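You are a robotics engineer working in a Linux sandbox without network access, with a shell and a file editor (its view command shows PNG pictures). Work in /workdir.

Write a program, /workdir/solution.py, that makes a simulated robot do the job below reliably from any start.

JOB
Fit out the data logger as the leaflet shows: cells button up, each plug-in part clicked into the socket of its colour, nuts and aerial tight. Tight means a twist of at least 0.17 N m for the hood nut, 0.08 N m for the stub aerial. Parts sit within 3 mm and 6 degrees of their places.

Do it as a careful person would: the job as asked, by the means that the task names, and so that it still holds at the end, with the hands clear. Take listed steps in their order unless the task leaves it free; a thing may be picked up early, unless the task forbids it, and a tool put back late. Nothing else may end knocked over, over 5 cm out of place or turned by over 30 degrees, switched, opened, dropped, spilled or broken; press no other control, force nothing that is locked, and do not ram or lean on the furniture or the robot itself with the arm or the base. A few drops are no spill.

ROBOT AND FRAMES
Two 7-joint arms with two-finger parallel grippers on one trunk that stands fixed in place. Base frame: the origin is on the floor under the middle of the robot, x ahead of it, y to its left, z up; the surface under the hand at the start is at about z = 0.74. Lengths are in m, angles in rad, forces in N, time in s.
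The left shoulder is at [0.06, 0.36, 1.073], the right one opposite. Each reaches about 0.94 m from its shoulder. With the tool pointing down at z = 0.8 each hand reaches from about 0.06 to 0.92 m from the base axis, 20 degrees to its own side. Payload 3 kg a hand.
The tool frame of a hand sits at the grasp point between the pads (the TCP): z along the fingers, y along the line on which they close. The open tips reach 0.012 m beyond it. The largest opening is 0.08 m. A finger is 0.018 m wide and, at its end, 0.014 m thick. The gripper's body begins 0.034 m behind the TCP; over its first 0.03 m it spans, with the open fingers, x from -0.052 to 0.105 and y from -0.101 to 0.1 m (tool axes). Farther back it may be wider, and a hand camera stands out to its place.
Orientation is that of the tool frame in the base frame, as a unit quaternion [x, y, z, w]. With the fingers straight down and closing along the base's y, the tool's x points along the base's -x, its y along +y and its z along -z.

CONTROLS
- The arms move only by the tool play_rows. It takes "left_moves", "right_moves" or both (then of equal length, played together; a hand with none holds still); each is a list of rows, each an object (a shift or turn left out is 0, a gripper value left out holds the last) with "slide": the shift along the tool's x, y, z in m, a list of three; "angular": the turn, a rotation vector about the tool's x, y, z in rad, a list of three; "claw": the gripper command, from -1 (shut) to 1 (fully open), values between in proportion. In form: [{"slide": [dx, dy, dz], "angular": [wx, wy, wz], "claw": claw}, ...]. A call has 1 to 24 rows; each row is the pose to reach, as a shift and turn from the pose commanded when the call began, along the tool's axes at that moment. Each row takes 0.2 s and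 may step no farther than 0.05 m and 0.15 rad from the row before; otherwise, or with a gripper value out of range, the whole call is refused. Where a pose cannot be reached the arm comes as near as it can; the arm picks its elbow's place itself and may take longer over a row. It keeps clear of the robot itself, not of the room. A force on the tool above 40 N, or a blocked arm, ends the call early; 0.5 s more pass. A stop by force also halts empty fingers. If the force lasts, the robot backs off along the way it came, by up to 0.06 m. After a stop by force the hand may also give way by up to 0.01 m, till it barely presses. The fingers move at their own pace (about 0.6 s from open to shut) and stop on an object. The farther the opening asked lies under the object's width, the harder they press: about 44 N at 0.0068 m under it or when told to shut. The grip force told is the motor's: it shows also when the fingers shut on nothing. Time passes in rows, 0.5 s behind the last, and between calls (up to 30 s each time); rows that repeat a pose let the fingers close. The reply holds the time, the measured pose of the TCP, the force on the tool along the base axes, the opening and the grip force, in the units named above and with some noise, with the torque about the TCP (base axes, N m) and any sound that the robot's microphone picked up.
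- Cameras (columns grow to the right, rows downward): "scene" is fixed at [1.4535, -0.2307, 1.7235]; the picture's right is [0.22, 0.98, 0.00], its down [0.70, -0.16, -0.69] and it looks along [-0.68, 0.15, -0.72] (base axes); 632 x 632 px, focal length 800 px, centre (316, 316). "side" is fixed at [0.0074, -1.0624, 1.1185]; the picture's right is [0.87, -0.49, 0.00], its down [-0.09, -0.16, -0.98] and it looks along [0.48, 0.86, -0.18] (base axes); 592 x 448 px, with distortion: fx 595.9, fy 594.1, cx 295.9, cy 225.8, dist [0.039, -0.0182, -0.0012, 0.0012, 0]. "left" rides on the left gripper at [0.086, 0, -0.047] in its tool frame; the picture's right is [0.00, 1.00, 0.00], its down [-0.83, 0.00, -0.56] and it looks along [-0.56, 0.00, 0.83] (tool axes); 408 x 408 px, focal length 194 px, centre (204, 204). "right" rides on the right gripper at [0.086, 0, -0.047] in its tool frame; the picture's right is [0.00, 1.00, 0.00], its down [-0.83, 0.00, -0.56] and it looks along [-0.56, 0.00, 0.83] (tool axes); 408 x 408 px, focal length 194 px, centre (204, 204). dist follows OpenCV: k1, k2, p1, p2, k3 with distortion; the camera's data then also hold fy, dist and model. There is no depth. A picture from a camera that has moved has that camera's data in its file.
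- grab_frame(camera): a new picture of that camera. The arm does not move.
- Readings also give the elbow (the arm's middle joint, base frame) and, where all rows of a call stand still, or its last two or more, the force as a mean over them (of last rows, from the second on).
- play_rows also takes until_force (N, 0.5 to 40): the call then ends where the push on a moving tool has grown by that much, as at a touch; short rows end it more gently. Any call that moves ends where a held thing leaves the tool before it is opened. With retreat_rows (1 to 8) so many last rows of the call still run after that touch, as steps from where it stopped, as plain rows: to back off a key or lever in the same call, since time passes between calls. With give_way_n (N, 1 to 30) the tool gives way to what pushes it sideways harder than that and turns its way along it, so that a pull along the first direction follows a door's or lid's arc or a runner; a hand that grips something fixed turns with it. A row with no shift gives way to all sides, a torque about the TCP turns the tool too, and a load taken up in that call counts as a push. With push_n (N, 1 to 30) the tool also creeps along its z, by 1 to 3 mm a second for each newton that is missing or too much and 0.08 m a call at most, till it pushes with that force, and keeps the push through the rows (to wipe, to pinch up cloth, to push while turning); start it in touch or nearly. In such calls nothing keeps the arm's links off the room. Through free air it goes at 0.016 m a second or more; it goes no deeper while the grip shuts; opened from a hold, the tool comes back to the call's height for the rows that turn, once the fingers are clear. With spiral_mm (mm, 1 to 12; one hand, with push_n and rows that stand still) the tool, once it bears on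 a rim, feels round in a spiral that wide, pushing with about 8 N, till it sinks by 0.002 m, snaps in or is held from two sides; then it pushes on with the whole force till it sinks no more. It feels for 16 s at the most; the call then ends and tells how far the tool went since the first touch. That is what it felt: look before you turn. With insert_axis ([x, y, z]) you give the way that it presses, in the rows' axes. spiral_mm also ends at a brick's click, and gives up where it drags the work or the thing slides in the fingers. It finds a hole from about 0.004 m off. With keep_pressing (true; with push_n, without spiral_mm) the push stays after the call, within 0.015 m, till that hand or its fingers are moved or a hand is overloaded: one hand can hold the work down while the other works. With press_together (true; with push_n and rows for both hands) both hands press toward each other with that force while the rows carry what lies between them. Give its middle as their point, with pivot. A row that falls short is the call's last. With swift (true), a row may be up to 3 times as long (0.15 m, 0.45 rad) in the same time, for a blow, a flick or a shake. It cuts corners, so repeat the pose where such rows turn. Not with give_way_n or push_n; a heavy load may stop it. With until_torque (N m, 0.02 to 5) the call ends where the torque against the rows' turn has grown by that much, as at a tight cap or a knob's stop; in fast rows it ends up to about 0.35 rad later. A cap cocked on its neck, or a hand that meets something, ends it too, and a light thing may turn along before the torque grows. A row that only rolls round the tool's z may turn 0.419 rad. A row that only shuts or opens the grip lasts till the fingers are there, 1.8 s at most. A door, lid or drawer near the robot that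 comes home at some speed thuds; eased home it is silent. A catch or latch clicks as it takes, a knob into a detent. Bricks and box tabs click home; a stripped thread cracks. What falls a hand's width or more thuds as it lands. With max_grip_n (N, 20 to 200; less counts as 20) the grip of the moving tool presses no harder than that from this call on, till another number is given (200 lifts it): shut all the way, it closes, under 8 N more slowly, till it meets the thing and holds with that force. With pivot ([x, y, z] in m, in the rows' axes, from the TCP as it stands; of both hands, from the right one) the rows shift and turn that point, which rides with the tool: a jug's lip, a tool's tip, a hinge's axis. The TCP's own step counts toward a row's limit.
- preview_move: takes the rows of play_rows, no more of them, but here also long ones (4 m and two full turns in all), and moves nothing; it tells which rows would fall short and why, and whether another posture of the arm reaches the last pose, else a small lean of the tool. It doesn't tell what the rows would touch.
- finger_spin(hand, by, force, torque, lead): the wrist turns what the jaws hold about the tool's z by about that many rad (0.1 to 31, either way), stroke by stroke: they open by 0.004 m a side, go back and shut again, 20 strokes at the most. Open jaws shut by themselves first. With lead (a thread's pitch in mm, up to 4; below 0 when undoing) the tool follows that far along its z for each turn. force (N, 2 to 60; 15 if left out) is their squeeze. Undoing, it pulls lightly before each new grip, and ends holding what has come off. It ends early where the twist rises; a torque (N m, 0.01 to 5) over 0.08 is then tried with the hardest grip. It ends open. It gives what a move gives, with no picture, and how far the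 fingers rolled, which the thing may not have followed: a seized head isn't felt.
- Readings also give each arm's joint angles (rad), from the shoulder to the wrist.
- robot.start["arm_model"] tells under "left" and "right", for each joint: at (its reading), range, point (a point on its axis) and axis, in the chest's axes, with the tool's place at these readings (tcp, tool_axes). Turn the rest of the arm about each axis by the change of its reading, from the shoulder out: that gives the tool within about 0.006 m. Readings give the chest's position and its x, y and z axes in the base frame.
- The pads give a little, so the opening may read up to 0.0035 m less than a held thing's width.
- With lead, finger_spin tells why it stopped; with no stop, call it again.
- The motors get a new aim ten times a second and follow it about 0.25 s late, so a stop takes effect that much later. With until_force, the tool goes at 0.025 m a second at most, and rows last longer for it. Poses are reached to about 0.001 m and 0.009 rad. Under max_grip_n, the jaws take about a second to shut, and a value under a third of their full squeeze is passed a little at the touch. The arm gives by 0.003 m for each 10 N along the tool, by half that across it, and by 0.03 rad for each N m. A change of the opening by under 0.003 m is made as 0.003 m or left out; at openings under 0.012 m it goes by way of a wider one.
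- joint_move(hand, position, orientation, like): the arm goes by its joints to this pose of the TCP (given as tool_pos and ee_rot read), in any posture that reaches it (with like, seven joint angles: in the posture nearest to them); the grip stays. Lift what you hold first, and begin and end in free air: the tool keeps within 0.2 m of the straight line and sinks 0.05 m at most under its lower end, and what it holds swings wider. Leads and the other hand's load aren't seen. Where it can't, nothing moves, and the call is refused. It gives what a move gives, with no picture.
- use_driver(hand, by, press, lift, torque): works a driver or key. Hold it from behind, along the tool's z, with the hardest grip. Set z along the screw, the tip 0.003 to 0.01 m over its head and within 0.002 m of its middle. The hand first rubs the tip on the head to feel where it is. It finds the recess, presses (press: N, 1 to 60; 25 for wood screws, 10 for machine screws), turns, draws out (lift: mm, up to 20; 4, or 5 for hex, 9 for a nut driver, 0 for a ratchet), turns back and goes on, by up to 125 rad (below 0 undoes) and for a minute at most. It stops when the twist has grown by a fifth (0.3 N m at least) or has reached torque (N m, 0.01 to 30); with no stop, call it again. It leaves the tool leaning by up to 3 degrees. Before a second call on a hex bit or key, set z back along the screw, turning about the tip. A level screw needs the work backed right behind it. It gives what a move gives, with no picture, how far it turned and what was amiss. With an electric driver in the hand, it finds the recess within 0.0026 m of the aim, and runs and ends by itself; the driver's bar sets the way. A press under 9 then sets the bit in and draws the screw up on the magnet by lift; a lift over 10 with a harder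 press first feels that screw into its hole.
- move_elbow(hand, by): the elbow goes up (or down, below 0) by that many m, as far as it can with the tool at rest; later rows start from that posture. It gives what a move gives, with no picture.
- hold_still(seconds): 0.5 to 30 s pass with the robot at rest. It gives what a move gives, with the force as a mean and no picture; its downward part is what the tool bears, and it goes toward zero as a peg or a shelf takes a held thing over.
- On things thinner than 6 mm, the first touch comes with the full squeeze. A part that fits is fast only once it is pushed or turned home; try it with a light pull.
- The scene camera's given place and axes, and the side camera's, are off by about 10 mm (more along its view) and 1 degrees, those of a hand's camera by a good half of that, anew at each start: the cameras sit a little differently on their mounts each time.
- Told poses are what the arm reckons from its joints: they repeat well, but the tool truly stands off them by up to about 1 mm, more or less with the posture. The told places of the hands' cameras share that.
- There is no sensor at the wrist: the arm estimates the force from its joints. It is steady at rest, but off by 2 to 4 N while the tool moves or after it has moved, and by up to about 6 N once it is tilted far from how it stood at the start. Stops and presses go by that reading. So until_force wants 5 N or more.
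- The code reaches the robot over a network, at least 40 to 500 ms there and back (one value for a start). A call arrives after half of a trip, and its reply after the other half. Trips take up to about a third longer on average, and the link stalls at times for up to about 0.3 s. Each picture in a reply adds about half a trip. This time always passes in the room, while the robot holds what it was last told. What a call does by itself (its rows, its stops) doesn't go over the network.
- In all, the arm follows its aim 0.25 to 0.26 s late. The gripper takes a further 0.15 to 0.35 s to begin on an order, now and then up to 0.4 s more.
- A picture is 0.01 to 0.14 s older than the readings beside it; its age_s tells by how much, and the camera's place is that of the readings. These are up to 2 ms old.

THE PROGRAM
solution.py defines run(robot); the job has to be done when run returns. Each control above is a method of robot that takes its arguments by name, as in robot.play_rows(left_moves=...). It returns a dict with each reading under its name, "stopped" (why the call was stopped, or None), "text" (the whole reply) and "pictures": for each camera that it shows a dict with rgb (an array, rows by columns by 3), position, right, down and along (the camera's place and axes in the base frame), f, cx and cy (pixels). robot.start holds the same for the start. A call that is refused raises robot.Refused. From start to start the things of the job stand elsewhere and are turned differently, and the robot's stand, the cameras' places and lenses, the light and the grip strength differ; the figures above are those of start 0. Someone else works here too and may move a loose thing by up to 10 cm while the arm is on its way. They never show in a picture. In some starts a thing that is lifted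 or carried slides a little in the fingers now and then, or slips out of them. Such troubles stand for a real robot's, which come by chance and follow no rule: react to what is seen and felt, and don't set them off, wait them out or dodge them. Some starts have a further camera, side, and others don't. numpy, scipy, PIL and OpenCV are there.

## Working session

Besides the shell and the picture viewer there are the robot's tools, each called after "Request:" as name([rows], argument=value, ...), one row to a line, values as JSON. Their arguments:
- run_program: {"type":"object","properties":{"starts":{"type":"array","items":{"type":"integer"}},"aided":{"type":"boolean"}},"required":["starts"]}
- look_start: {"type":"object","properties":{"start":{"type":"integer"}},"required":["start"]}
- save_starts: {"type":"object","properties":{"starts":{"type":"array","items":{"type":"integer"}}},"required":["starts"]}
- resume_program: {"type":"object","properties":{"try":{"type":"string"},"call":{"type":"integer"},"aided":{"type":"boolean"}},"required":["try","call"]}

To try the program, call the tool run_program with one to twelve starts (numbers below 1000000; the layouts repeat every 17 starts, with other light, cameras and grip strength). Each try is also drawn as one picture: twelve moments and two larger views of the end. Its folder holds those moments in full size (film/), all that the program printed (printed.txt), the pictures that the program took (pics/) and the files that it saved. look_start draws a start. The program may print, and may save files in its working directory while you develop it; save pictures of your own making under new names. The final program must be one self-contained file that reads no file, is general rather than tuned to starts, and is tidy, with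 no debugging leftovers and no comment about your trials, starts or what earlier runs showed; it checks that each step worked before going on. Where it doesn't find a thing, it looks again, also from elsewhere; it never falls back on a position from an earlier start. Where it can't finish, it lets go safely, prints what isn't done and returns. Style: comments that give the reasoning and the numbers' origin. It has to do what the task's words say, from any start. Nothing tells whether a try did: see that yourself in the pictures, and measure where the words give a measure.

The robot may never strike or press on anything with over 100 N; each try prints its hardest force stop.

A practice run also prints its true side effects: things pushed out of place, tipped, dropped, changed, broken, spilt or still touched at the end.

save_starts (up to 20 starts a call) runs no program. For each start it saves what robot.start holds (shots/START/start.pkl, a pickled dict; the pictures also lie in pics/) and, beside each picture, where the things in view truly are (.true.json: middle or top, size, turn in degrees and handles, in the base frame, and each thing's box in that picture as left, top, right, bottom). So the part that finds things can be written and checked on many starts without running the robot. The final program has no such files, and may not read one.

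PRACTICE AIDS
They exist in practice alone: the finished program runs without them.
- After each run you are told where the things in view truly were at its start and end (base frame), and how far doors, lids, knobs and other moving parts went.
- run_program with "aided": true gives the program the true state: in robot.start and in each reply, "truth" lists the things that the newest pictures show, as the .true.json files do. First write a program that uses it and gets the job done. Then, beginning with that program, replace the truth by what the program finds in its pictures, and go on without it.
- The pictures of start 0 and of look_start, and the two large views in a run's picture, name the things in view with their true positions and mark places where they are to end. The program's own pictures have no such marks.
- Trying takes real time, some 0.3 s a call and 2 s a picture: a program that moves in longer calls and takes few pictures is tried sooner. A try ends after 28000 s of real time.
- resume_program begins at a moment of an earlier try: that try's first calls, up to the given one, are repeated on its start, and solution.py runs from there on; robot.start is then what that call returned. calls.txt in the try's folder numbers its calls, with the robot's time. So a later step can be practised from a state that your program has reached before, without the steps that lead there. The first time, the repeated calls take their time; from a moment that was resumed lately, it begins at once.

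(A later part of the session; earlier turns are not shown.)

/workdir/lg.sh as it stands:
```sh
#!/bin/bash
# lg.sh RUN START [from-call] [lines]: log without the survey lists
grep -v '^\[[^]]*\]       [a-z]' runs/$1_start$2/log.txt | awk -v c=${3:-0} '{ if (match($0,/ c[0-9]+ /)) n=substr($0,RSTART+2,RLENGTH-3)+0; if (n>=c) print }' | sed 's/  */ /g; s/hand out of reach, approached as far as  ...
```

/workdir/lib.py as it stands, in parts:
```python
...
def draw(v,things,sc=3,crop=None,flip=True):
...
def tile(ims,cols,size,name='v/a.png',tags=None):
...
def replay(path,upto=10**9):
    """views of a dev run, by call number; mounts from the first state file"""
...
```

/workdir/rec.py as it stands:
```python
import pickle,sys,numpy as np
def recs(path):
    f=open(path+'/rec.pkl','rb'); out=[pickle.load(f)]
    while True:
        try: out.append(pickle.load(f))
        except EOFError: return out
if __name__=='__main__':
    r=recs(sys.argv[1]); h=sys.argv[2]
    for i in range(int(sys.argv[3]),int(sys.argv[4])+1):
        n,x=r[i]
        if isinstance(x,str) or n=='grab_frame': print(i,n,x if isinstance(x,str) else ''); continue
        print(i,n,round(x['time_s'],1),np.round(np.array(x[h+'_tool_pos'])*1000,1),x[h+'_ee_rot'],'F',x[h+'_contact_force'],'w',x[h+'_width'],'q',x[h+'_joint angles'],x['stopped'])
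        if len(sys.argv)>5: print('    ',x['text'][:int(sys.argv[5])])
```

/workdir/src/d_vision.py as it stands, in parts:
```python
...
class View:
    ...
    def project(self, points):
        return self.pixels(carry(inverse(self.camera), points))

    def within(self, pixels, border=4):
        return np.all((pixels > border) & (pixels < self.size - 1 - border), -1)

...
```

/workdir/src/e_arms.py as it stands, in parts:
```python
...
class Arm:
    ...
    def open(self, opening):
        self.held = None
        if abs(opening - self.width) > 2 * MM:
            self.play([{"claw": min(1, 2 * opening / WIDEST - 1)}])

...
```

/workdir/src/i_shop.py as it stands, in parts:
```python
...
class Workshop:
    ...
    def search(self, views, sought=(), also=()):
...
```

Request:
run_program(starts=[33,35,37,39,40,41,45,48], aided=true)

```text
start 33: the program ran to its end; ended at 1980 s after 846 calls; force stops 1, the hardest at 40 N; side effects: none; picture: runs/019_start33/film.png
truly, at the start (base frame, m): lithium cell middle [0.718, 0.129, 0.775], turned -87.0 degrees; lithium cell middle [0.648, -0.18, 0.775], turned 121.0 degrees; lithium cell middle [0.832, -0.256, 0.765], turned 166.0 degrees; lithium cell middle [0.784, -0.387, 0.765], turned 86.0 degrees; desiccant canister middle [0.726, -0.254, 0.768], turned 135.0 degrees; circuit board middle [0.757, -0.01, 0.768], turned -90.0 degrees; logger hood middle [0.645, 0.255, 0.797], turned 0.0 degrees; terminal plug middle [0.608, -0.357, 0.756], turned -141.0 degrees; terminal plug middle [0.489, -0.187, 0.756], turned -36.0 degrees; terminal plug middle [0.519, -0.238, 0.756], turned 60.0 degrees; terminal plug middle [0.417, -0.179, 0.746], turned 81.0 degrees; blade fuse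 middle [0.487, -0.23, 0.756], turned 115.0 degrees; memory module middle [0.536, -0.344, 0.756], turned -22.0 degrees; radio module middle [0.675, -0.227, 0.756], turned -75.0 degrees; hood nut middle [0.705, -0.185, 0.76], turned -90.0 degrees; hood nut middle [0.647, -0.331, 0.76], turned 33.0 degrees
truly, at the end (base frame, m): lithium cell middle [0.646, 0.07, 0.784], turned -87.0 degrees; lithium cell middle [0.646, -0.01, 0.784], turned 106.0 degrees; lithium cell middle [0.646, -0.05, 0.784], turned 143.0 degrees; lithium cell middle [0.645, 0.03, 0.784], turned 121.0 degrees; desiccant canister middle [0.646, -0.09, 0.776], turned 161.0 degrees; circuit board middle [0.578, -0.009, 0.776], turned -90.0 degrees; logger hood middle [0.609, -0.009, 0.805], turned -90.0 degrees; terminal plug middle [0.572, 0.062, 0.786], turned 90.0 degrees; terminal plug middle [0.572, 0.04, 0.786], turned 90.0 degrees; terminal plug middle [0.572, 0.017, 0.786], turned 90.0 degrees; terminal plug middle [0.572, -0.007, 0.786], turned 90.0 degrees; blade fuse middle [0.572, -0.028, 0.784], turned 90.0 degrees; memory module middle [0.572, -0.052, 0.79], turned 90.0 degrees; radio module middle [0.572, -0.08, 0.791], turned 90.0 degrees; hood nut middle [0.61, -0.121, 0.834], turned 139.0 degrees; hood nut middle [0.609, 0.101, 0.834], turned 42.0 degrees

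start 35: the program ran to its end; ended at 2664 s after 1417 calls; force stops 0; side effects: none; picture: runs/019_start35/film.png
truly, at the start (base frame, m): lithium cell middle [0.702, 0.25, 0.775], turned -5.0 degrees; lithium cell middle [0.783, -0.042, 0.775], turned -134.0 degrees; lithium cell middle [0.848, -0.168, 0.765], turned -34.0 degrees; lithium cell middle [0.677, -0.286, 0.765], turned -130.0 degrees; desiccant canister middle [0.681, -0.144, 0.768], turned 91.0 degrees; circuit board middle [0.757, 0.09, 0.768], turned -90.0 degrees; logger hood middle [0.645, 0.355, 0.797], turned 0.0 degrees; terminal plug middle [0.594, -0.318, 0.746], turned 123.0 degrees; terminal plug middle [0.515, -0.083, 0.756], turned 109.0 degrees; terminal plug middle [0.551, -0.15, 0.756], turned 15.0 degrees; terminal plug middle [0.472, -0.099, 0.746], turned -26.0 degrees; blade fuse middle [0.465, -0.142, 0.746], turned 17.0 degrees; memory module middle [0.497, -0.288, 0.746], turned -57.0 degrees; radio module middle [0.671, -0.094, 0.756], turned -72.0 degrees; hood nut middle [0.734, -0.09, 0.76], turned -63.0 degrees; hood nut middle [0.643, -0.232, 0.76], turned 148.0 degrees
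truly, at the end (base frame, m): lithium cell middle [0.646, 0.17, 0.784], turned 43.0 degrees; lithium cell middle [0.647, 0.09, 0.784], turned 81.0 degrees; lithium cell middle [0.647, 0.051, 0.784], turned 168.0 degrees; lithium cell middle [0.647, 0.13, 0.784], turned -105.0 degrees; desiccant canister middle [0.647, 0.009, 0.776], turned 107.0 degrees; circuit board middle [0.579, 0.09, 0.776], turned -90.0 degrees; logger hood middle [0.611, 0.09, 0.805], turned -89.0 degrees; terminal plug middle [0.573, 0.162, 0.786], turned 90.0 degrees; terminal plug middle [0.573, 0.139, 0.786], turned 90.0 degrees; terminal plug middle [0.573, 0.116, 0.786], turned -90.0 degrees; terminal plug middle [0.573, 0.093, 0.786], turned 90.0 degrees; blade fuse middle [0.573, 0.071, 0.784], turned 90.0 degrees; memory module middle [0.573, 0.047, 0.789], turned 90.0 degrees; radio module middle [0.573, 0.02, 0.792], turned 90.0 degrees; hood nut middle [0.611, -0.022, 0.834], turned -16.0 degrees; hood nut middle [0.61, 0.2, 0.834], turned 136.0 degrees

start 37: the program ran to its end; ended at 1893 s after 913 calls; force stops 0; side effects: none; picture: runs/019_start37/film.png
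truly, at the start (base frame, m): lithium cell middle [0.786, -0.158, 0.775], turned -178.0 degrees; lithium cell middle [0.639, -0.179, 0.775], turned -116.0 degrees; lithium cell middle [0.859, -0.288, 0.765], turned -99.0 degrees; lithium cell middle [0.791, -0.362, 0.775], turned 86.0 degrees; desiccant canister middle [0.673, -0.35, 0.768], turned 107.0 degrees; circuit board middle [0.757, -0.01, 0.768], turned -90.0 degrees; logger hood middle [0.645, 0.255, 0.797], turned 0.0 degrees; terminal plug middle [0.499, -0.357, 0.756], turned -2.0 degrees; terminal plug middle [0.548, -0.181, 0.756], turned -134.0 degrees; terminal plug middle [0.414, -0.215, 0.746], turned -107.0 degrees; terminal plug middle [0.488, -0.208, 0.756], turned -144.0 degrees; blade fuse middle [0.412, -0.289, 0.746], turned -21.0 degrees; memory module middle [0.62, -0.365, 0.756], turned -125.0 degrees; radio module middle [0.717, -0.355, 0.756], turned 102.0 degrees; hood nut middle [0.667, -0.223, 0.76], turned 78.0 degrees; hood nut middle [0.65, -0.295, 0.76], turned -84.0 degrees
truly, at the end (base frame, m): lithium cell middle [0.647, 0.03, 0.784], turned -150.0 degrees; lithium cell middle [0.646, -0.009, 0.784], turned -128.0 degrees; lithium cell middle [0.647, -0.049, 0.784], turned 130.0 degrees; lithium cell middle [0.647, 0.07, 0.784], turned 159.0 degrees; desiccant canister middle [0.646, -0.09, 0.776], turned 150.0 degrees; circuit board middle [0.578, -0.009, 0.776], turned -90.0 degrees; logger hood middle [0.609, -0.009, 0.805], turned -90.0 degrees; terminal plug middle [0.573, 0.064, 0.786], turned 90.0 degrees; terminal plug middle [0.573, 0.04, 0.786], turned 90.0 degrees; terminal plug middle [0.572, 0.018, 0.786], turned 90.0 degrees; terminal plug middle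 [0.572, -0.006, 0.786], turned 90.0 degrees; blade fuse middle [0.572, -0.028, 0.784], turned 90.0 degrees; memory module middle [0.572, -0.051, 0.79], turned 90.0 degrees; radio module middle [0.572, -0.079, 0.791], turned 89.0 degrees; hood nut middle [0.61, 0.102, 0.834], turned 39.0 degrees; hood nut middle [0.61, -0.12, 0.834], turned -171.0 degrees

start 39: the program ran to its end; ended at 1672 s after 1017 calls; force stops 0; side effects: none; picture: runs/019_start39/film.png
truly, at the start (base frame, m): lithium cell middle [0.783, -0.039, 0.775], turned -149.0 degrees; lithium cell middle [0.765, -0.13, 0.775], turned -90.0 degrees; lithium cell middle [0.855, -0.188, 0.765], turned 63.0 degrees; lithium cell middle [0.747, -0.206, 0.775], turned 76.0 degrees; desiccant canister middle [0.705, -0.24, 0.768], turned -90.0 degrees; circuit board middle [0.757, 0.09, 0.768], turned -90.0 degrees; logger hood middle [0.661, 0.358, 0.797], turned -6.0 degrees; terminal plug middle [0.647, -0.285, 0.746], turned -78.0 degrees; terminal plug middle [0.507, -0.182, 0.756], turned -139.0 degrees; terminal plug middle [0.579, -0.181, 0.756], turned 85.0 degrees; terminal plug middle [0.466, -0.112, 0.746], turned -7.0 degrees; blade fuse middle [0.563, -0.101, 0.756], turned -45.0 degrees; memory module middle [0.389, -0.252, 0.746], turned 168.0 degrees; radio module middle [0.711, -0.101, 0.756], turned 106.0 degrees; hood nut middle [0.64, -0.206, 0.76], turned 148.0 degrees; hood nut middle [0.643, -0.118, 0.76], turned 0.0 degrees
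truly, at the end (base frame, m): lithium cell middle [0.647, 0.09, 0.784], turned -112.0 degrees; lithium cell middle [0.648, 0.171, 0.784], turned -46.0 degrees; lithium cell middle [0.647, 0.05, 0.784], turned -92.0 degrees; lithium cell middle [0.647, 0.13, 0.784], turned 117.0 degrees; desiccant canister middle [0.647, 0.01, 0.776], turned -78.0 degrees; circuit board middle [0.579, 0.091, 0.776], turned -90.0 degrees; logger hood middle [0.661, 0.358, 0.797], turned -6.0 degrees; terminal plug middle [0.573, 0.163, 0.786], turned 90.0 degrees; terminal plug middle [0.573, 0.14, 0.786], turned 89.0 degrees; terminal plug middle [0.573, 0.117, 0.786], turned 90.0 degrees; terminal plug middle [0.573, 0.094, 0.786], turned 90.0 degrees; blade fuse middle [0.414, 0.06, 0.758], turned 90.0 degrees; memory module middle [0.573, 0.048, 0.789], turned 90.0 degrees; radio module middle [0.42, 0.062, 0.746], turned 136.0 degrees; hood nut middle [0.64, -0.206, 0.76], turned 148.0 degrees; hood nut middle [0.643, -0.118, 0.76], turned 0.0 degrees
SKIPPED radio module
SKIPPED fuse
Giving up, as the left arm fell short. Not done: fuse, hood, nut 1, nut 2, aerial.

start 40: the program ran to its end; ended at 2057 s after 956 calls; force stops 0; side effects: none; picture: runs/019_start40/film.png
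truly, at the start (base frame, m): lithium cell middle [0.838, -0.153, 0.775], turned -40.0 degrees; lithium cell middle [0.815, -0.23, 0.775], turned -90.0 degrees; lithium cell middle [0.889, -0.272, 0.765], turned -61.0 degrees; lithium cell middle [0.778, -0.384, 0.765], turned -12.0 degrees; desiccant canister middle [0.778, -0.229, 0.768], turned 5.0 degrees; circuit board middle [0.807, -0.01, 0.768], turned -90.0 degrees; logger hood middle [0.695, 0.255, 0.797], turned 0.0 degrees; terminal plug middle [0.651, -0.351, 0.756], turned -55.0 degrees; terminal plug middle [0.536, -0.229, 0.756], turned 46.0 degrees; terminal plug middle [0.635, -0.177, 0.756], turned -141.0 degrees; terminal plug middle [0.54, -0.196, 0.756], turned 158.0 degrees; blade fuse middle [0.518, -0.276, 0.751], turned -107.0 degrees; memory module middle [0.452, -0.403, 0.746], turned -125.0 degrees; radio module middle [0.732, -0.2, 0.756], turned 96.0 degrees; hood nut middle [0.688, -0.202, 0.76], turned -36.0 degrees; hood nut middle [0.7, -0.324, 0.76], turned 101.0 degrees
truly, at the end (base frame, m): lithium cell middle [0.697, -0.01, 0.784], turned 134.0 degrees; lithium cell middle [0.696, 0.07, 0.784], turned -30.0 degrees; lithium cell middle [0.696, -0.051, 0.784], turned 133.0 degrees; lithium cell middle [0.696, 0.029, 0.784], turned 32.0 degrees; desiccant canister middle [0.696, -0.091, 0.776], turned 40.0 degrees; circuit board middle [0.628, -0.01, 0.776], turned -90.0 degrees; logger hood middle [0.66, -0.011, 0.805], turned -90.0 degrees; terminal plug middle [0.622, 0.062, 0.786], turned 90.0 degrees; terminal plug middle [0.622, 0.039, 0.786], turned 90.0 degrees; terminal plug middle [0.622, 0.016, 0.786], turned 90.0 degrees; terminal plug middle [0.622, -0.007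, 0.786], turned 90.0 degrees; blade fuse middle [0.622, -0.029, 0.784], turned 90.0 degrees; memory module middle [0.622, -0.052, 0.789], turned 90.0 degrees; radio module middle [0.622, -0.08, 0.792], turned 90.0 degrees; hood nut middle [0.659, -0.121, 0.834], turned -100.0 degrees; hood nut middle [0.66, 0.101, 0.834], turned 120.0 degrees

start 41: the program ran to its end; ended at 2465 s after 1092 calls; force stops 2, the hardest at 40 N; side effects: none; picture: runs/019_start41/film.png
truly, at the start (base frame, m): lithium cell middle [0.775, -0.21, 0.775], turned 92.0 degrees; lithium cell middle [0.766, -0.261, 0.775], turned -76.0 degrees; lithium cell middle [0.755, -0.321, 0.775], turned -6.0 degrees; lithium cell middle [0.67, -0.458, 0.753], turned 3.0 degrees; desiccant canister middle [0.723, -0.453, 0.75], turned -178.0 degrees; circuit board middle [0.757, -0.06, 0.768], turned -90.0 degrees; logger hood middle [0.645, 0.205, 0.797], turned 0.0 degrees; terminal plug middle [0.554, -0.381, 0.756], turned -67.0 degrees; terminal plug middle [0.524, -0.239, 0.756], turned 12.0 degrees; terminal plug middle [0.552, -0.272, 0.756], turned 167.0 degrees; terminal plug middle [0.571, -0.309, 0.756], turned 158.0 degrees; blade fuse middle [0.589, -0.229, 0.756], turned -82.0 degrees; memory module middle [0.461, -0.426, 0.746], turned 136.0 degrees; radio module middle [0.653, -0.352, 0.756], turned -78.0 degrees; hood nut middle [0.707, -0.264, 0.76], turned -143.0 degrees; hood nut middle [0.663, -0.259, 0.76], turned 159.0 degrees
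truly, at the end (base frame, m): lithium cell middle [0.646, -0.02, 0.784], turned 117.0 degrees; lithium cell middle [0.646, -0.06, 0.784], turned -51.0 degrees; lithium cell middle [0.646, 0.02, 0.784], turned 62.0 degrees; lithium cell middle [0.647, -0.099, 0.784], turned -134.0 degrees; desiccant canister middle [0.647, -0.139, 0.776], turned 180.0 degrees; circuit board middle [0.579, -0.059, 0.776], turned -90.0 degrees; logger hood middle [0.61, -0.059, 0.805], turned -90.0 degrees; terminal plug middle [0.573, 0.013, 0.786], turned 90.0 degrees; terminal plug middle [0.573, -0.01, 0.786], turned 90.0 degrees; terminal plug middle [0.573, -0.033, 0.786], turned 90.0 degrees; terminal plug middle [0.573, -0.056, 0.786], turned 90.0 degrees; blade fuse middle [0.573, -0.078, 0.784], turned 90.0 degrees; memory module middle [0.573, -0.102, 0.789], turned 90.0 degrees; radio module middle [0.573, -0.128, 0.792], turned 89.0 degrees; hood nut middle [0.61, 0.051, 0.834], turned -63.0 degrees; hood nut middle [0.61, -0.171, 0.834], turned 105.0 degrees

start 45: the program ran to its end; ended at 1169 s after 749 calls; force stops 0; side effects: none; picture: runs/019_start45/film.png
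truly, at the start (base frame, m): lithium cell middle [0.761, -0.039, 0.775], turned 65.0 degrees; lithium cell middle [0.765, -0.13, 0.775], turned -90.0 degrees; lithium cell middle [0.846, -0.175, 0.765], turned -135.0 degrees; lithium cell middle [0.802, -0.284, 0.765], turned 70.0 degrees; desiccant canister middle [0.719, -0.144, 0.768], turned -74.0 degrees; circuit board middle [0.757, 0.09, 0.768], turned -90.0 degrees; logger hood middle [0.674, 0.389, 0.797], turned -3.0 degrees; terminal plug middle [0.401, -0.222, 0.746], turned 64.0 degrees; terminal plug middle [0.561, -0.137, 0.756], turned -173.0 degrees; terminal plug middle [0.544, -0.096, 0.756], turned -103.0 degrees; terminal plug middle [0.507, -0.11, 0.756], turned -173.0 degrees; blade fuse middle [0.51, -0.076, 0.756], turned 70.0 degrees; memory module middle [0.567, -0.266, 0.756], turned -64.0 degrees; radio module middle [0.628, -0.277, 0.753], turned -115.0 degrees; hood nut middle [0.705, -0.085, 0.76], turned -90.0 degrees; hood nut middle [0.667, -0.098, 0.76], turned 80.0 degrees
truly, at the end (base frame, m): lithium cell middle [0.647, 0.091, 0.784], turned 81.0 degrees; lithium cell middle [0.647, 0.17, 0.784], turned -38.0 degrees; lithium cell middle [0.647, 0.051, 0.784], turned 75.0 degrees; lithium cell middle [0.647, 0.131, 0.784], turned 105.0 degrees; desiccant canister middle [0.646, 0.01, 0.776], turned -85.0 degrees; circuit board middle [0.699, 0.081, 0.758], turned -92.0 degrees; logger hood middle [0.674, 0.389, 0.797], turned -3.0 degrees; terminal plug middle [0.401, -0.222, 0.746], turned 64.0 degrees; terminal plug middle [0.561, -0.137, 0.756], turned -173.0 degrees; terminal plug middle [0.545, -0.096, 0.756], turned -103.0 degrees; terminal plug middle [0.508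, -0.11, 0.756], turned -173.0 degrees; blade fuse middle [0.51, -0.076, 0.756], turned 70.0 degrees; memory module middle [0.567, -0.266, 0.756], turned -64.0 degrees; radio module middle [0.628, -0.278, 0.753], turned -114.0 degrees; hood nut middle [0.705, -0.085, 0.76], turned -90.0 degrees; hood nut middle [0.667, -0.098, 0.76], turned 80.0 degrees
SKIPPED circuit board
Giving up, as dev stop. Not done: circuit board, blue plug, white plug, yellow plug, red plug, radio module, memory module, fuse, hood, nut 1, nut 2, aerial.

start 48: the program ran to its end; ended at 2061 s after 1073 calls; force stops 0; side effects: none; picture: runs/019_start48/film.png
truly, at the start (base frame, m): lithium cell middle [0.878, -0.104, 0.775], turned -65.0 degrees; lithium cell middle [0.817, -0.091, 0.775], turned 5.0 degrees; lithium cell middle [0.852, -0.228, 0.775], turned -26.0 degrees; lithium cell middle [0.94, -0.335, 0.753], turned 81.0 degrees; desiccant canister middle [0.785, -0.289, 0.768], turned -150.0 degrees; circuit board middle [0.857, 0.04, 0.768], turned -90.0 degrees; logger hood middle [0.745, 0.305, 0.797], turned 0.0 degrees; terminal plug middle [0.695, -0.305, 0.756], turned 23.0 degrees; terminal plug middle [0.6, -0.216, 0.756], turned -90.0 degrees; terminal plug middle [0.663, -0.203, 0.756], turned 106.0 degrees; terminal plug middle [0.589, -0.174, 0.756], turned 100.0 degrees; blade fuse middle [0.538, -0.218, 0.746], turned -99.0 degrees; memory module middle [0.667, -0.276, 0.756], turned 171.0 degrees; radio module middle [0.739, -0.287, 0.756], turned -4.0 degrees; hood nut middle [0.827, -0.304, 0.76], turned -56.0 degrees; hood nut middle [0.741, -0.172, 0.76], turned -25.0 degrees
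truly, at the end (base frame, m): lithium cell middle [0.746, 0.0, 0.784], turned 128.0 degrees; lithium cell middle [0.746, 0.081, 0.784], turned -168.0 degrees; lithium cell middle [0.746, 0.04, 0.784], turned 166.0 degrees; lithium cell middle [0.746, 0.12, 0.784], turned 93.0 degrees; desiccant canister middle [0.746, -0.04, 0.776], turned -75.0 degrees; circuit board middle [0.678, 0.04, 0.776], turned -90.0 degrees; logger hood middle [0.709, 0.041, 0.805], turned -90.0 degrees; terminal plug middle [0.672, 0.111, 0.786], turned 90.0 degrees; terminal plug middle [0.672, 0.089, 0.786], turned 90.0 degrees; terminal plug middle [0.672, 0.066, 0.786], turned 90.0 degrees; terminal plug middle [0.672, 0.043, 0.786], turned 90.0 degrees; blade fuse middle [0.672, 0.021, 0.784], turned 90.0 degrees; memory module middle [0.672, -0.003, 0.789], turned 90.0 degrees; radio module middle [0.672, -0.031, 0.791], turned 90.0 degrees; hood nut middle [0.71, 0.151, 0.834], turned -112.0 degrees; hood nut middle [0.71, -0.071, 0.834], turned -66.0 degrees
```

```bash
cd /workdir; for s in 33 35 37 39 40 41 45 48; do echo "== $s"; grep -E "TROUBLE|TEST DROP|SKIPPED|CRASH|REFUSED|40 N|above" runs/019_start$s/log.txt | cut -c1-190; done
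```

```text
== 33
[ 489.9 c276 p62] REFUSED joint_move it found no way there; nothing moved
[ 665.9 c366 p78]    call play_rows {'until_force': 8} -> stopped in row 2 (right hand): the force on the tool passed its limit at 40 N (the readings are from after the stop); the commanded 
[ 705.6 c389 p82] REFUSED joint_move it found no way there; nothing moved
== 35
[ 270.8 c156 p38]   TEST DROP cell [720.7  30.9 839.5]
[ 275.6 c159 p38] TROUBLE in travel : the cell has left the fingers
[ 530.0 c314 p69] TROUBLE in pick : the cell has left the fingers
[ 950.8 c579 p123] TROUBLE in travel : the white plug has left the fingers
[1245.7 c773 p170]   TEST DROP yellow plug [556.7 131.2 844.6]
[1250.3 c776 p170] TROUBLE in travel : the yellow plug has left the fingers
[1397.5 c877 p197] TROUBLE in travel : the yellow plug has left the fingers
== 37
[ 774.8 c475 p93] REFUSED joint_move it found no way there; nothing moved
[1189.2 c728 p135]   TEST DROP nut [649.4   4.9 885.6]
[1194.8 c731 p135] TROUBLE in travel : the nut has left the fingers
[1702.6 c849 p156]   TEST DROP aerial [585.9  -7.2 918.2]
[1707.2 c852 p156] TROUBLE in travel : the aerial has left the fingers
== 39
[1020.6 c617 p120] TROUBLE in fetch : the radio module is not where it was
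[1262.6 c773 p168] TROUBLE in pick : the radio module seems to have moved
[1335.2 c813 p178] TROUBLE in pick : the radio module seems to have moved
[1386.5 c846 p188] TROUBLE in pick : the radio module seems to have moved
[1386.5 c846 p188] SKIPPED radio module
[1554.1 c941 p204] TROUBLE in pick : the right hand met something
[1583.8 c960 p208] TROUBLE in pick : the right hand met something
[1614.7 c979 p212] TROUBLE in pick : the right hand met something
[1653.7 c1005 p217] TROUBLE in insert : the left arm fell short
[1653.7 c1005 p217] SKIPPED fuse
[1654.9 c1006 p217] TROUBLE in travel : the left arm fell short
== 40
[ 949.7 c547 p119] REFUSED joint_move it found no way there; nothing moved
== 41
[ 335.1 c177 p41] REFUSED joint_move it found no way there; nothing moved
[ 357.5 c188 p43]   TEST DROP cell [419.7   0.2 807.1]
[ 367.5 c193 p43] TROUBLE in hand_over : the cell has left the fingers
[ 451.7 c243 p58] TROUBLE in fetch : the cell is not where it was
[ 516.5 c278 p67]   TEST DROP cell [420.   0. 807.]
[ 526.2 c283 p67] TROUBLE in hand_over : the cell has left the fingers
[1064.4 c559 p121]    call play_rows {'until_force': 8} -> stopped in row 2 (right hand): the force on the tool passed its limit at 40 N (the readings are from after the stop); the commanded
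[1199.8 c630 p132] REFUSED joint_move it found no way there; nothing moved
[1457.6 c758 p152]    call play_rows {'until_force': 8} -> stopped in row 2 (right hand): the force on the tool passed its limit at 40 N (the readings are from after the stop); the commanded
[1494.1 c780 p156] REFUSED joint_move it found no way there; nothing moved
== 45
[ 602.5 c359 p98] TROUBLE in travel : the right hand met something
[ 778.4 c475 p132] TROUBLE in travel : the right hand met something
[ 797.8 c486 p134] TROUBLE in travel : the right hand met something
[ 973.0 c605 p155]   TEST DROP circuit board [651.  108.8 863.7]
[ 977.4 c608 p155] TROUBLE in travel : the circuit board has left the fingers
[1071.2 c686 p180] TROUBLE in pick : the circuit board seems to have moved
[1127.5 c724 p190] TROUBLE in pick : the fingers closed to 0 mm, not 12 mm
[1161.3 c745 p194] TROUBLE in pick : the fingers closed to 0 mm, not 12 mm
[1161.3 c745 p194] SKIPPED circuit board
== 48
[ 197.8 c107 p28] REFUSED joint_move it found no way there; nothing moved
[ 199.0 c109 p28] REFUSED joint_move it found no way there; nothing moved
[ 215.9 c118 p30]   TEST DROP cell [420.1  -0.1 826. ]
[ 222.8 c123 p30] TROUBLE in hand_over : the cell has left the fingers
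[ 748.5 c461 p93] REFUSED joint_move it found no way there; nothing moved
```

```bash
cd /workdir && W=200 ./lg.sh 019 39 585 95
```

```text
[ 972.3 c587 p115] inspect 3 radio module [ 709.8 -100.6 755.4] q 0.44 ERR [-1.2 0.4 -0.6] tilt 90/90 moved 1.3
[ 972.3 c587 p115] pick radio module right move cost 6.8/2.5 yaw -74 lean 0 w 36/45 at [ 709.8 -100.6 764.4]
[ 983.9 c593 p116] track radio module moved [ 0.9 -0.6 0. -0. 0. 0.1] q 0.34 ERR [-0.4 -0.1 -0.5] tilt 90/90
[ 999.5 c602 p117] track radio module moved [-1. -0.1 0.2 -0.2 0.2 0.1] q 0.30 ERR [ 0.5 -1.2 -0.8] tilt 90/90
[ 999.5 c602 p117] track radio module moved [ 0.4 -0. -0.9 -0.2 2.2 0.1] q 0.34 ERR [-0.4 -0.1 0.3] tilt 90/90
[1005.1 c606 p117] parked radio module [420.3 60.4 745.5] q 0.34 ERR [ 0.3 0.4 -31.5] tilt 90/90
[1005.1 c606 p117] STEP radio module cpu 98
[1020.6 c617 p120] track radio module moved [-1. 0.2 -0.2 -1.8 -1.1 0.1] q 0.13 ERR [-0.7 -0.4 -0.7] tilt 90/90
[1020.6 c617 p120] inspect 0 radio module [419.3 60.6 745.3] q 0.13 ERR [-0.7 -0.4 -0.7] tilt 90/90 moved 1.1
[1020.6 c617 p120] TROUBLE in fetch : the radio module is not where it was
[1034.5 c626 p123] found 0 of 1 in 3 views
[1078.5 c657 p133] found 1 of 1 in 10 views
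[1078.5 c657 p133] + radio module [ 472.5 -182. 759.1] q 0.12 ERR [ 52.5 -243. 13.1] tilt 18/90
[1093.0 c666 p136] track radio module moved [-2.6 -0.8 -0.9 0.3 -6.8 -0.3] q -0.11 ERR [ 49.9 -243.8 12.2] tilt 24/90
[1093.0 c666 p136] inspect 0 radio module [ 469.9 -182.8 758.2] q -0.11 ERR [ 49.9 -243.8 12.2] tilt 24/90 moved 2.8
[1093.0 c666 p136] found 1 of 1 in 10 views
[1093.0 c666 p136] + radio module [ 473.7 -196.6 758.8] q 0.12 ERR [ 53.7 -257.6 12.8] tilt 20/90
[1108.8 c675 p139] track radio module moved [ 0.1 -0.1 -3.7 1.7 -3.3 -0.3] q -0.12 ERR [ 53.8 -257.8 9.2] tilt 24/90
[1108.8 c675 p139] inspect 0 radio module [ 473.8 -196.8 755.2] q -0.12 ERR [ 53.8 -257.8 9.2] tilt 24/90 moved 3.7
[1108.8 c675 p139] found 1 of 1 in 10 views
[1108.8 c675 p139] + radio module [ 472.9 -140.3 761. ] q 0.12 ERR [ 52.9 -201.3 15. ] tilt 25/90
[1123.1 c684 p142] track radio module moved [-1.8 1.2 -0.7 -0. -3.5 -1.5] q -0.14 ERR [ 51.1 -200.1 14.3] tilt 28/90
[1123.1 c684 p142] inspect 0 radio module [ 471.1 -139.1 760.3] q -0.14 ERR [ 51.1 -200.1 14.3] tilt 28/90 moved 2.3
[1123.1 c684 p142] found 1 of 1 in 10 views
[1123.1 c684 p142] + radio module [ 472.8 -191.4 761. ] q 0.12 ERR [ 52.8 -252.4 15. ] tilt 20/90
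[1137.2 c693 p145] track radio module moved [-3.1 -0.7 -1.6 -1. -6.9 2.6] q -0.11 ERR [ 49.7 -253. 13.4] tilt 26/90
[1137.2 c693 p145] inspect 0 radio module [ 469.7 -192. 759.4] q -0.11 ERR [ 49.7 -253. 13.4] tilt 26/90 moved 3.5
[1207.6 c743 p161] found 1 of 1 in 22 views
[1207.6 c743 p161] + radio module [ 266.5 -448.5 760.6] q 0.10 ERR [-153.5 -509.5 14.6] tilt 24/90
[1228.3 c754 p164] inspect 3 radio module [ 210. -360.1 746.1] q 0.24 ERR [-210. -421.1 0.1] tilt 89/90 moved 106.0
[1228.3 c754 p164] survey missing []
[1228.3 c754 p164] STEP radio module cpu 130
[1247.9 c767 p167] inspect 3 radio module [ 210.6 -296.8 759.5] q 0.13 ERR [-209.4 -357.8 13.5] tilt 15/90 moved 64.7
[1247.9 c767 p167] pick radio module right free cost 12.5/4.5 yaw 85 lean 56 w 26/35 at [ 210.9 -293.8 776.1]
[1262.6 c773 p168] track radio module moved [-3.4 3.4 0. -0. 0. 1.4] q -0.34 ERR [-212.8 -354.4 13.5] tilt 15/90
[1262.6 c773 p168] TROUBLE in pick : the radio module seems to have moved
[1277.5 c783 p171] found 1 of 1 in 3 views
[1277.5 c783 p171] + radio module [ 215.9 -446.3 756. ] q 0.27 ERR [-204.1 -507.3 10. ] tilt 117/90
[1299.1 c794 p174] inspect 3 radio module [ 209.7 -365.2 746.1] q 0.21 ERR [-210.3 -426.2 0.1] tilt 85/90 moved 82.0
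[1299.1 c794 p174] STEP radio module cpu 139
[1320.3 c807 p177] inspect 3 radio module [ 208.9 -312.3 759. ] q 0.11 ERR [-211.1 -373.3 13. ] tilt 22/90 moved 54.5
[1320.3 c807 p177] pick radio module right free cost 14.3/6.2 yaw 3 lean 49 w 13/18 at [ 209.1 -306.1 776.1]
[1335.2 c813 p178] track radio module moved [ 2.9 2.1 -0. 0. 0. -0.7] q -0.05 ERR [-208.2 -371.1 13. ] tilt 22/90
[1335.2 c813 p178] TROUBLE in pick : the radio module seems to have moved
[1350.3 c823 p181] found 1 of 1 in 3 views
[1350.3 c823 p181] + radio module [ 209.8 -274.1 747. ] q 0.13 ERR [-210.2 -335.1 1. ] tilt 80/90
[1364.1 c832 p184] inspect 3 radio module [ 209. -226.1 747.4] q 0.19 ERR [-211. -287.1 1.4] tilt 90/90 moved 48.1
[1364.1 c832 p184] STEP radio module cpu 149
[1375.2 c841 p187] inspect 3 radio module [ 205.9 -192.4 746.8] q 0.16 ERR [-214.1 -253.4 0.8] tilt 90/90 moved 33.9
[1375.2 c841 p187] pick radio module left move cost 5.2/0.3 yaw -107 lean 0 w 25/34 at [ 207.1 -188.4 754.2]
[1386.5 c846 p188] track radio module moved [-3.8 -1.3 0.1 0. -0. 0.8] q -0.48 ERR [-217.8 -254.7 0.9] tilt 90/90
[1386.5 c846 p188] TROUBLE in pick : the radio module seems to have moved
[1386.5 c846 p188] SKIPPED radio module
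[1386.5 c846 p188] STEP memory module cpu 151
[1402.8 c857 p191] inspect 3 memory module [ 389.2 -251.1 745.7] q 0.37 ERR [ 0.2 0.9 -0.3] tilt 90/90 moved 0.2
[1402.8 c857 p191] pick memory module right give cost 3.9/2.0 yaw 77 lean 0 w 14/27 at [ 385.1 -268.8 754.7]
[1409.5 c861 p192] track memory module moved [ 0.2 -0.4 -0.1 -0. 0. 0.4] q 0.08 ERR [ 0.4 0.4 -0.4] tilt 90/90
[1428.3 c873 p194] track memory module moved [ 0.3 -0.1 -0.2 -0.1 0.1 0.1] q 0.45 ERR [-0. -0.6 -0.5] tilt 45/45
[1428.3 c873 p194] track memory module moved [ 0.6 -0. -0.4 -0. 1.4 -0. ] q 0.46 ERR [-0.1 -1. -0.5] tilt 47/45
[1437.7 c879 p194] handed over w 0.0119
[1447.5 c884 p195] track memory module moved [ 0.1 0. 0.5 -0.1 0. 0.1] q 0.53 ERR [-0.1 -0.5 -0.5] tilt 0/0
[1447.5 c884 p195] track memory module moved [ 0.2 0. 0.4 -0.1 1.2 0.1] q 0.53 ERR [-0.1 -0.5 -0.4] tilt 1/0
[1451.6 c886 p195] call play_rows {'until_force': 8} -> stopped in row 7 (left hand): the force on the tool changed by as much as was asked; the commanded pose now lies on the row's line, as far along
[1456.0 c887 p195] call play_rows {'until_force': 32} -> stopped in row 18 (left hand): the force on the tool changed by as much as was asked; the commanded pose now lies on the row's line, as far alo
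[1456.0 c887 p195] push: before [ 0.1 -0.1 6.5] after [0.3 0. 6.2] 
[1461.6 c888 p195] call play_rows {'push_n': 10, 'spiral_mm': 4} -> stopped in row 8 (left hand): it sank and bears again, or is held from two sides; the commanded pose is now the measured one ['the l
[1466.1 c889 p195] call play_rows {'until_force': 32} -> None ['heard: snap'] [573.2 48.1 796.6] F [-12.0, 7.5, 28.7] w 0.0119
[1467.1 c890 p195] push: before [ 0.9 -0.1 5.9] after [ 0.6 -0.2 0.8] click
[1467.1 c890 p195] inserted True [ 0.6 -0.2 0.8]
[1469.3 c892 p195] FITTED memory module
[1469.3 c892 p195] STEP fuse cpu 153
[1489.1 c906 p198] inspect 3 fuse [ 563.1 -100.7 755.9] q 0.50 ERR [-0.9 0.3 -0.1] tilt 90/90 moved 0.8
[1489.1 c906 p198] pick fuse right move cost 10.7/6.7 yaw 45 lean 0 w 13/18 at [ 555.1 -108.5 764.9]
[1503.9 c910 p199] track fuse moved [ 0.5 -0.4 -0.1 -0. -0. -0.6] q 0.48 ERR [-0.4 -0.1 -0.2] tilt 90/90
[1519.2 c919 p200] track fuse moved [-0.2 -0. 0.4 -0. 0. 0. ] q 0.54 ERR [-0.8 -1. -0.4] tilt 90/90
[1519.2 c919 p200] track fuse moved [ 0.9 -0. 0.3 -0. 0.6 0. ] q 0.54 ERR [-0. -0.3 -0.3] tilt 89/90
[1522.0 c921 p200] call play_rows {'until_force': 8} -> stopped in row 2 (right hand): the force on the tool changed by as much as was asked; the commanded pose now lies on the row's line, as far alon
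[1524.2 c923 p200] parked fuse [419.8 59.9 757.8] q 0.54 ERR [ -1.2 -1.1 -18.2] tilt 90/90
[1524.2 c923 p200] STEP fuse cpu 163
[1540.5 c934 p203] inspect 3 fuse [419.7 60.4 757.7] q 0.41 ERR [-0.3 0.4 -0.3] tilt 90/90 moved 0.6
[1540.5 c934 p203] pick fuse right give cost 2.3/0.0 yaw 43 lean 0 w 6/19 at [410.2 51.4 760.7]
[1550.3 c939 p204] track fuse moved [-0.5 -0.5 0. 0. -0. 0.5] q 0.34 ERR [-0.8 -0.1 -0.2] tilt 90/90
[1554.1 c941 p204] call play_rows {'until_force': 8} -> stopped in row 2 (right hand): the force on the tool changed by as much as was asked; the commanded pose now lies on the row's line, as far alon
[1554.1 c941 p204] TROUBLE in pick : the right hand met something
[1554.1 c941 p204] STEP fuse cpu 165
[1570.2 c953 p207] inspect 3 fuse [419.9 60.5 757.3] q 0.43 ERR [-0.1 -0.5 -0.7] tilt 90/90 moved 0.6
[1570.2 c953 p207] pick fuse right give cost 2.3/0.0 yaw 43 lean 0 w 6/19 at [410.4 51.5 760.3]
[1580.0 c958 p208] track fuse moved [-0.4 -0.4 0. 0. -0. -1.3] q 0.33 ERR [-0.5 -0.9 -0.7] tilt 90/90
[1583.8 c960 p208] call play_rows {'until_force': 8} -> stopped in row 2 (right hand): the force on the tool changed by as much as was asked; the commanded pose now lies on the row's line, as far alon
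[1583.8 c960 p208] TROUBLE in pick : the right hand met something
[1583.8 c960 p208] STEP fuse cpu 167
[1600.5 c972 p211] inspect 3 fuse [420.2 60.7 757.7] q 0.45 ERR [-0.8 -0.3 -0.3] tilt 90/90 moved 0.7
[1600.5 c972 p211] pick fuse right give cost 2.3/0.5 yaw 45 lean 15 w 8/21 at [408.9 49.5 760.6]
[1611.0 c977 p212] track fuse moved [ 0.5 -0.1 0.1 0. -0. -1.2] q 0.38 ERR [-0.4 -0.4 -0.3] tilt 90/90
[1614.7 c979 p212] call play_rows {'until_force': 8} -> stopped in row 2 (right hand): the force on the tool changed by as much as was asked; the commanded pose now lies on the row's line, as far alon
```

```bash
cd /workdir && cat > t29.py <<'EOF'
from lib import *
path=sys.argv[1]; lo,hi=int(sys.argv[2]),int(sys.argv[3]); tgt=np.array(eval(sys.argv[4]))/1000; r=float(sys.argv[5]) if len(sys.argv)>5 else 0.05
rig,vs=replay('runs/'+path,hi)
V=[v for c,v in vs.items() if c>=lo and v.within(v.project(tgt))]
tile([draw(v,[],3,(tgt,r)) for v in V][:12],4 if len(V)>3 else 3,330,tags=[v.call for v in V])
EOF
python t29.py 019_start39 607 660 "(420,60,746)"
```

```text
(no output)
```

View /workdir/v/a.png

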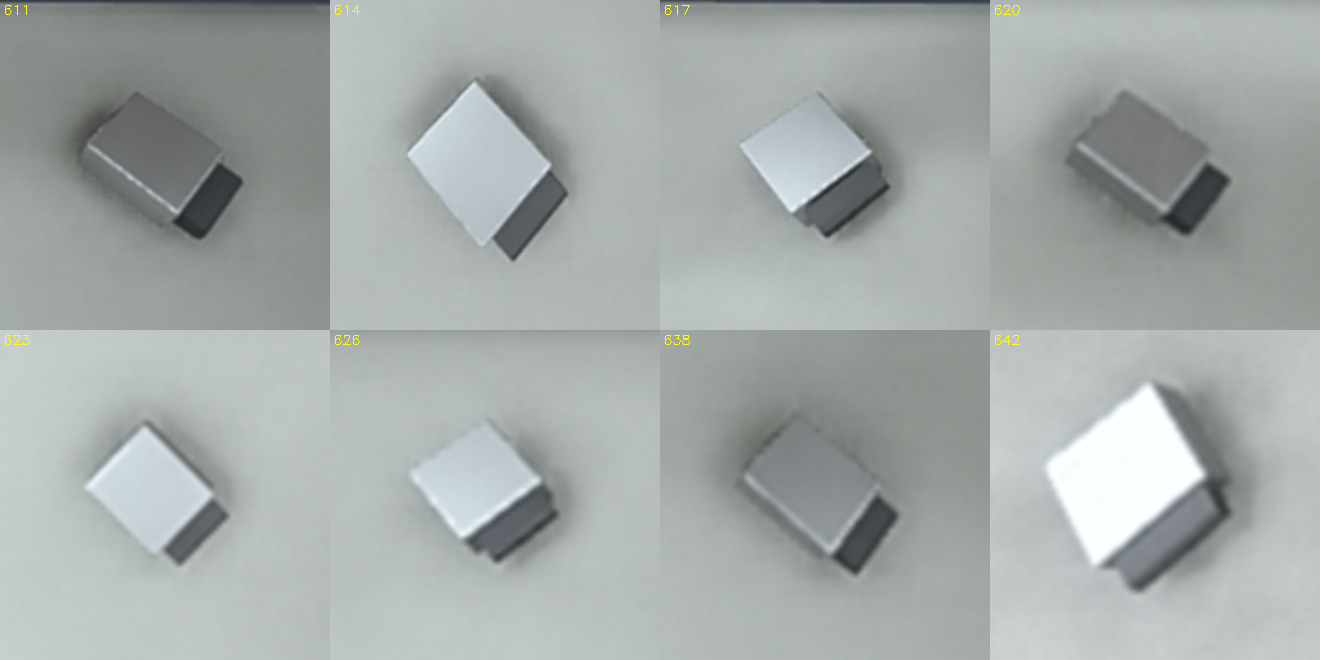

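```bash
cd /workdir && python - <<'EOF'
import re,glob
for p in sorted(glob.glob('runs/01[5-9]*/log.txt')):
    for l in open(p):
        m=re.search(r' c(\d+) p\d+\] +inspect (\d) (radio module|white plug) \[(.*?)\] q ([-\d.]+)(.*)',l)
        if m and (float(m[5])<0.3): print(p[5:-8],m[1],m[2],m[3][:5],[round(float(x)) for x in m[4].split()],m[5],re.sub(' +',' ',m[6]))
EOF
python t29.py 019_start39 744 800 "(210,-365,746)" 0.09
```

```text
015_start5 655 3 radio [418, 58, 745] 0.19  ERR [-0.3 0.2 -0.9] tilt 90/90 moved 2.9
015_start5 680 3 radio [417, 58, 745] 0.21  ERR [-0.6 0.1 -0.7] tilt 90/90 moved 0.5
016_start11 727 3 radio [628, -281, 756] 0.16  ERR [ 0.5 -2.7 3.5] tilt 63/80 moved 4.1
016_start11 756 3 radio [420, -1, 745] 0.15  ERR [-0.2 -0.6 -0.7] tilt 91/90 moved 2.1
016_start11 806 3 radio [575, -71, 762] 0.16  ERR [-0. 0.1 0.3] tilt 90/90 moved 7.5
016_start11 819 3 radio [575, -71, 762] 0.18  ERR [-0. -0.4 0. ] tilt 90/90 moved 0.5
016_start12 706 3 radio [470, 58, 745] 0.18  ERR [ 0.3 -0.5 -0.7] tilt 90/90 moved 1.7
016_start4 382 3 white [421, 64, 752] 0.26  ERR [-1. 0.6 -1. ] tilt 0/0 moved 3.4
016_start4 562 3 radio [420, 62, 745] 0.21  ERR [-0.6 0.6 -0.9] tilt 90/90 moved 1.4
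018_start17 69 3 white [476, -107, 751] 0.29  ERR [ 4.2 -3.7 2.3] tilt 101/59 moved 1.3
018_start19 670 3 radio [470, 62, 745] 0.19  ERR [ 0.2 0.2 -1. ] tilt 90/90 moved 1.3
018_start19 711 3 radio [469, 59, 745] 0.18  ERR [ 0.1 1. -1. ] tilt 90/90 moved 2.0
018_start22 676 3 radio [418, 60, 745] 0.23  ERR [-0.6 -0.6 -0.6] tilt 90/90 moved 1.1
018_start31 837 3 radio [470, 61, 745] 0.25  ERR [-0.7 -1. -0.6] tilt 90/90 moved 1.5
018_start32 757 3 radio [681, -275, 753] 0.29  ERR [ 0.3 2.2 -0.8] tilt 110/109 moved 1.3
019_start33 550 3 radio [421, 0, 746] 0.26  ERR [ 0. -0.1 -0.1] tilt 90/90 moved 1.1
019_start35 631 0 white [488, 76, 763] -0.09  moved 1.6
019_start35 640 3 white [392, 51, 751] 0.09  moved 97.9
019_start35 696 3 white [406, 44, 753] 0.19  moved 15.3
019_start39 617 0 radio [419, 61, 745] 0.13  ERR [-0.7 -0.4 -0.7] tilt 90/90 moved 1.1
019_start39 666 0 radio [470, -183, 758] -0.11  ERR [ 49.9 -243.8 12.2] tilt 24/90 moved 2.8
019_start39 675 0 radio [474, -197, 755] -0.12  ERR [ 53.8 -257.8 9.2] tilt 24/90 moved 3.7
019_start39 684 0 radio [471, -139, 760] -0.14  ERR [ 51.1 -200.1 14.3] tilt 28/90 moved 2.3
019_start39 693 0 radio [470, -192, 759] -0.11  ERR [ 49.7 -253. 13.4] tilt 26/90 moved 3.5
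019_start39 754 3 radio [210, -360, 746] 0.24  ERR [-210. -421.1 0.1] tilt 89/90 moved 106.0
019_start39 767 3 radio [211, -297, 760] 0.13  ERR [-209.4 -357.8 13.5] tilt 15/90 moved 64.7
019_start39 794 3 radio [210, -365, 746] 0.21  ERR [-210.3 -426.2 0.1] tilt 85/90 moved 82.0
019_start39 807 3 radio [209, -312, 759] 0.11  ERR [-211.1 -373.3 13. ] tilt 22/90 moved 54.5
019_start39 832 3 radio [209, -226, 747] 0.19  ERR [-211. -287.1 1.4] tilt 90/90 moved 48.1
019_start39 841 3 radio [206, -192, 747] 0.16  ERR [-214.1 -253.4 0.8] tilt 90/90 moved 33.9
019_start41 771 3 radio [419, 60, 746] 0.20  ERR [-0.6 0.4 -0.4] tilt 90/90 moved 1.0
019_start48 724 3 radio [471, 60, 746] 0.19  ERR [-0.4 -0.6 -0.5] tilt 90/90 moved 0.2
```

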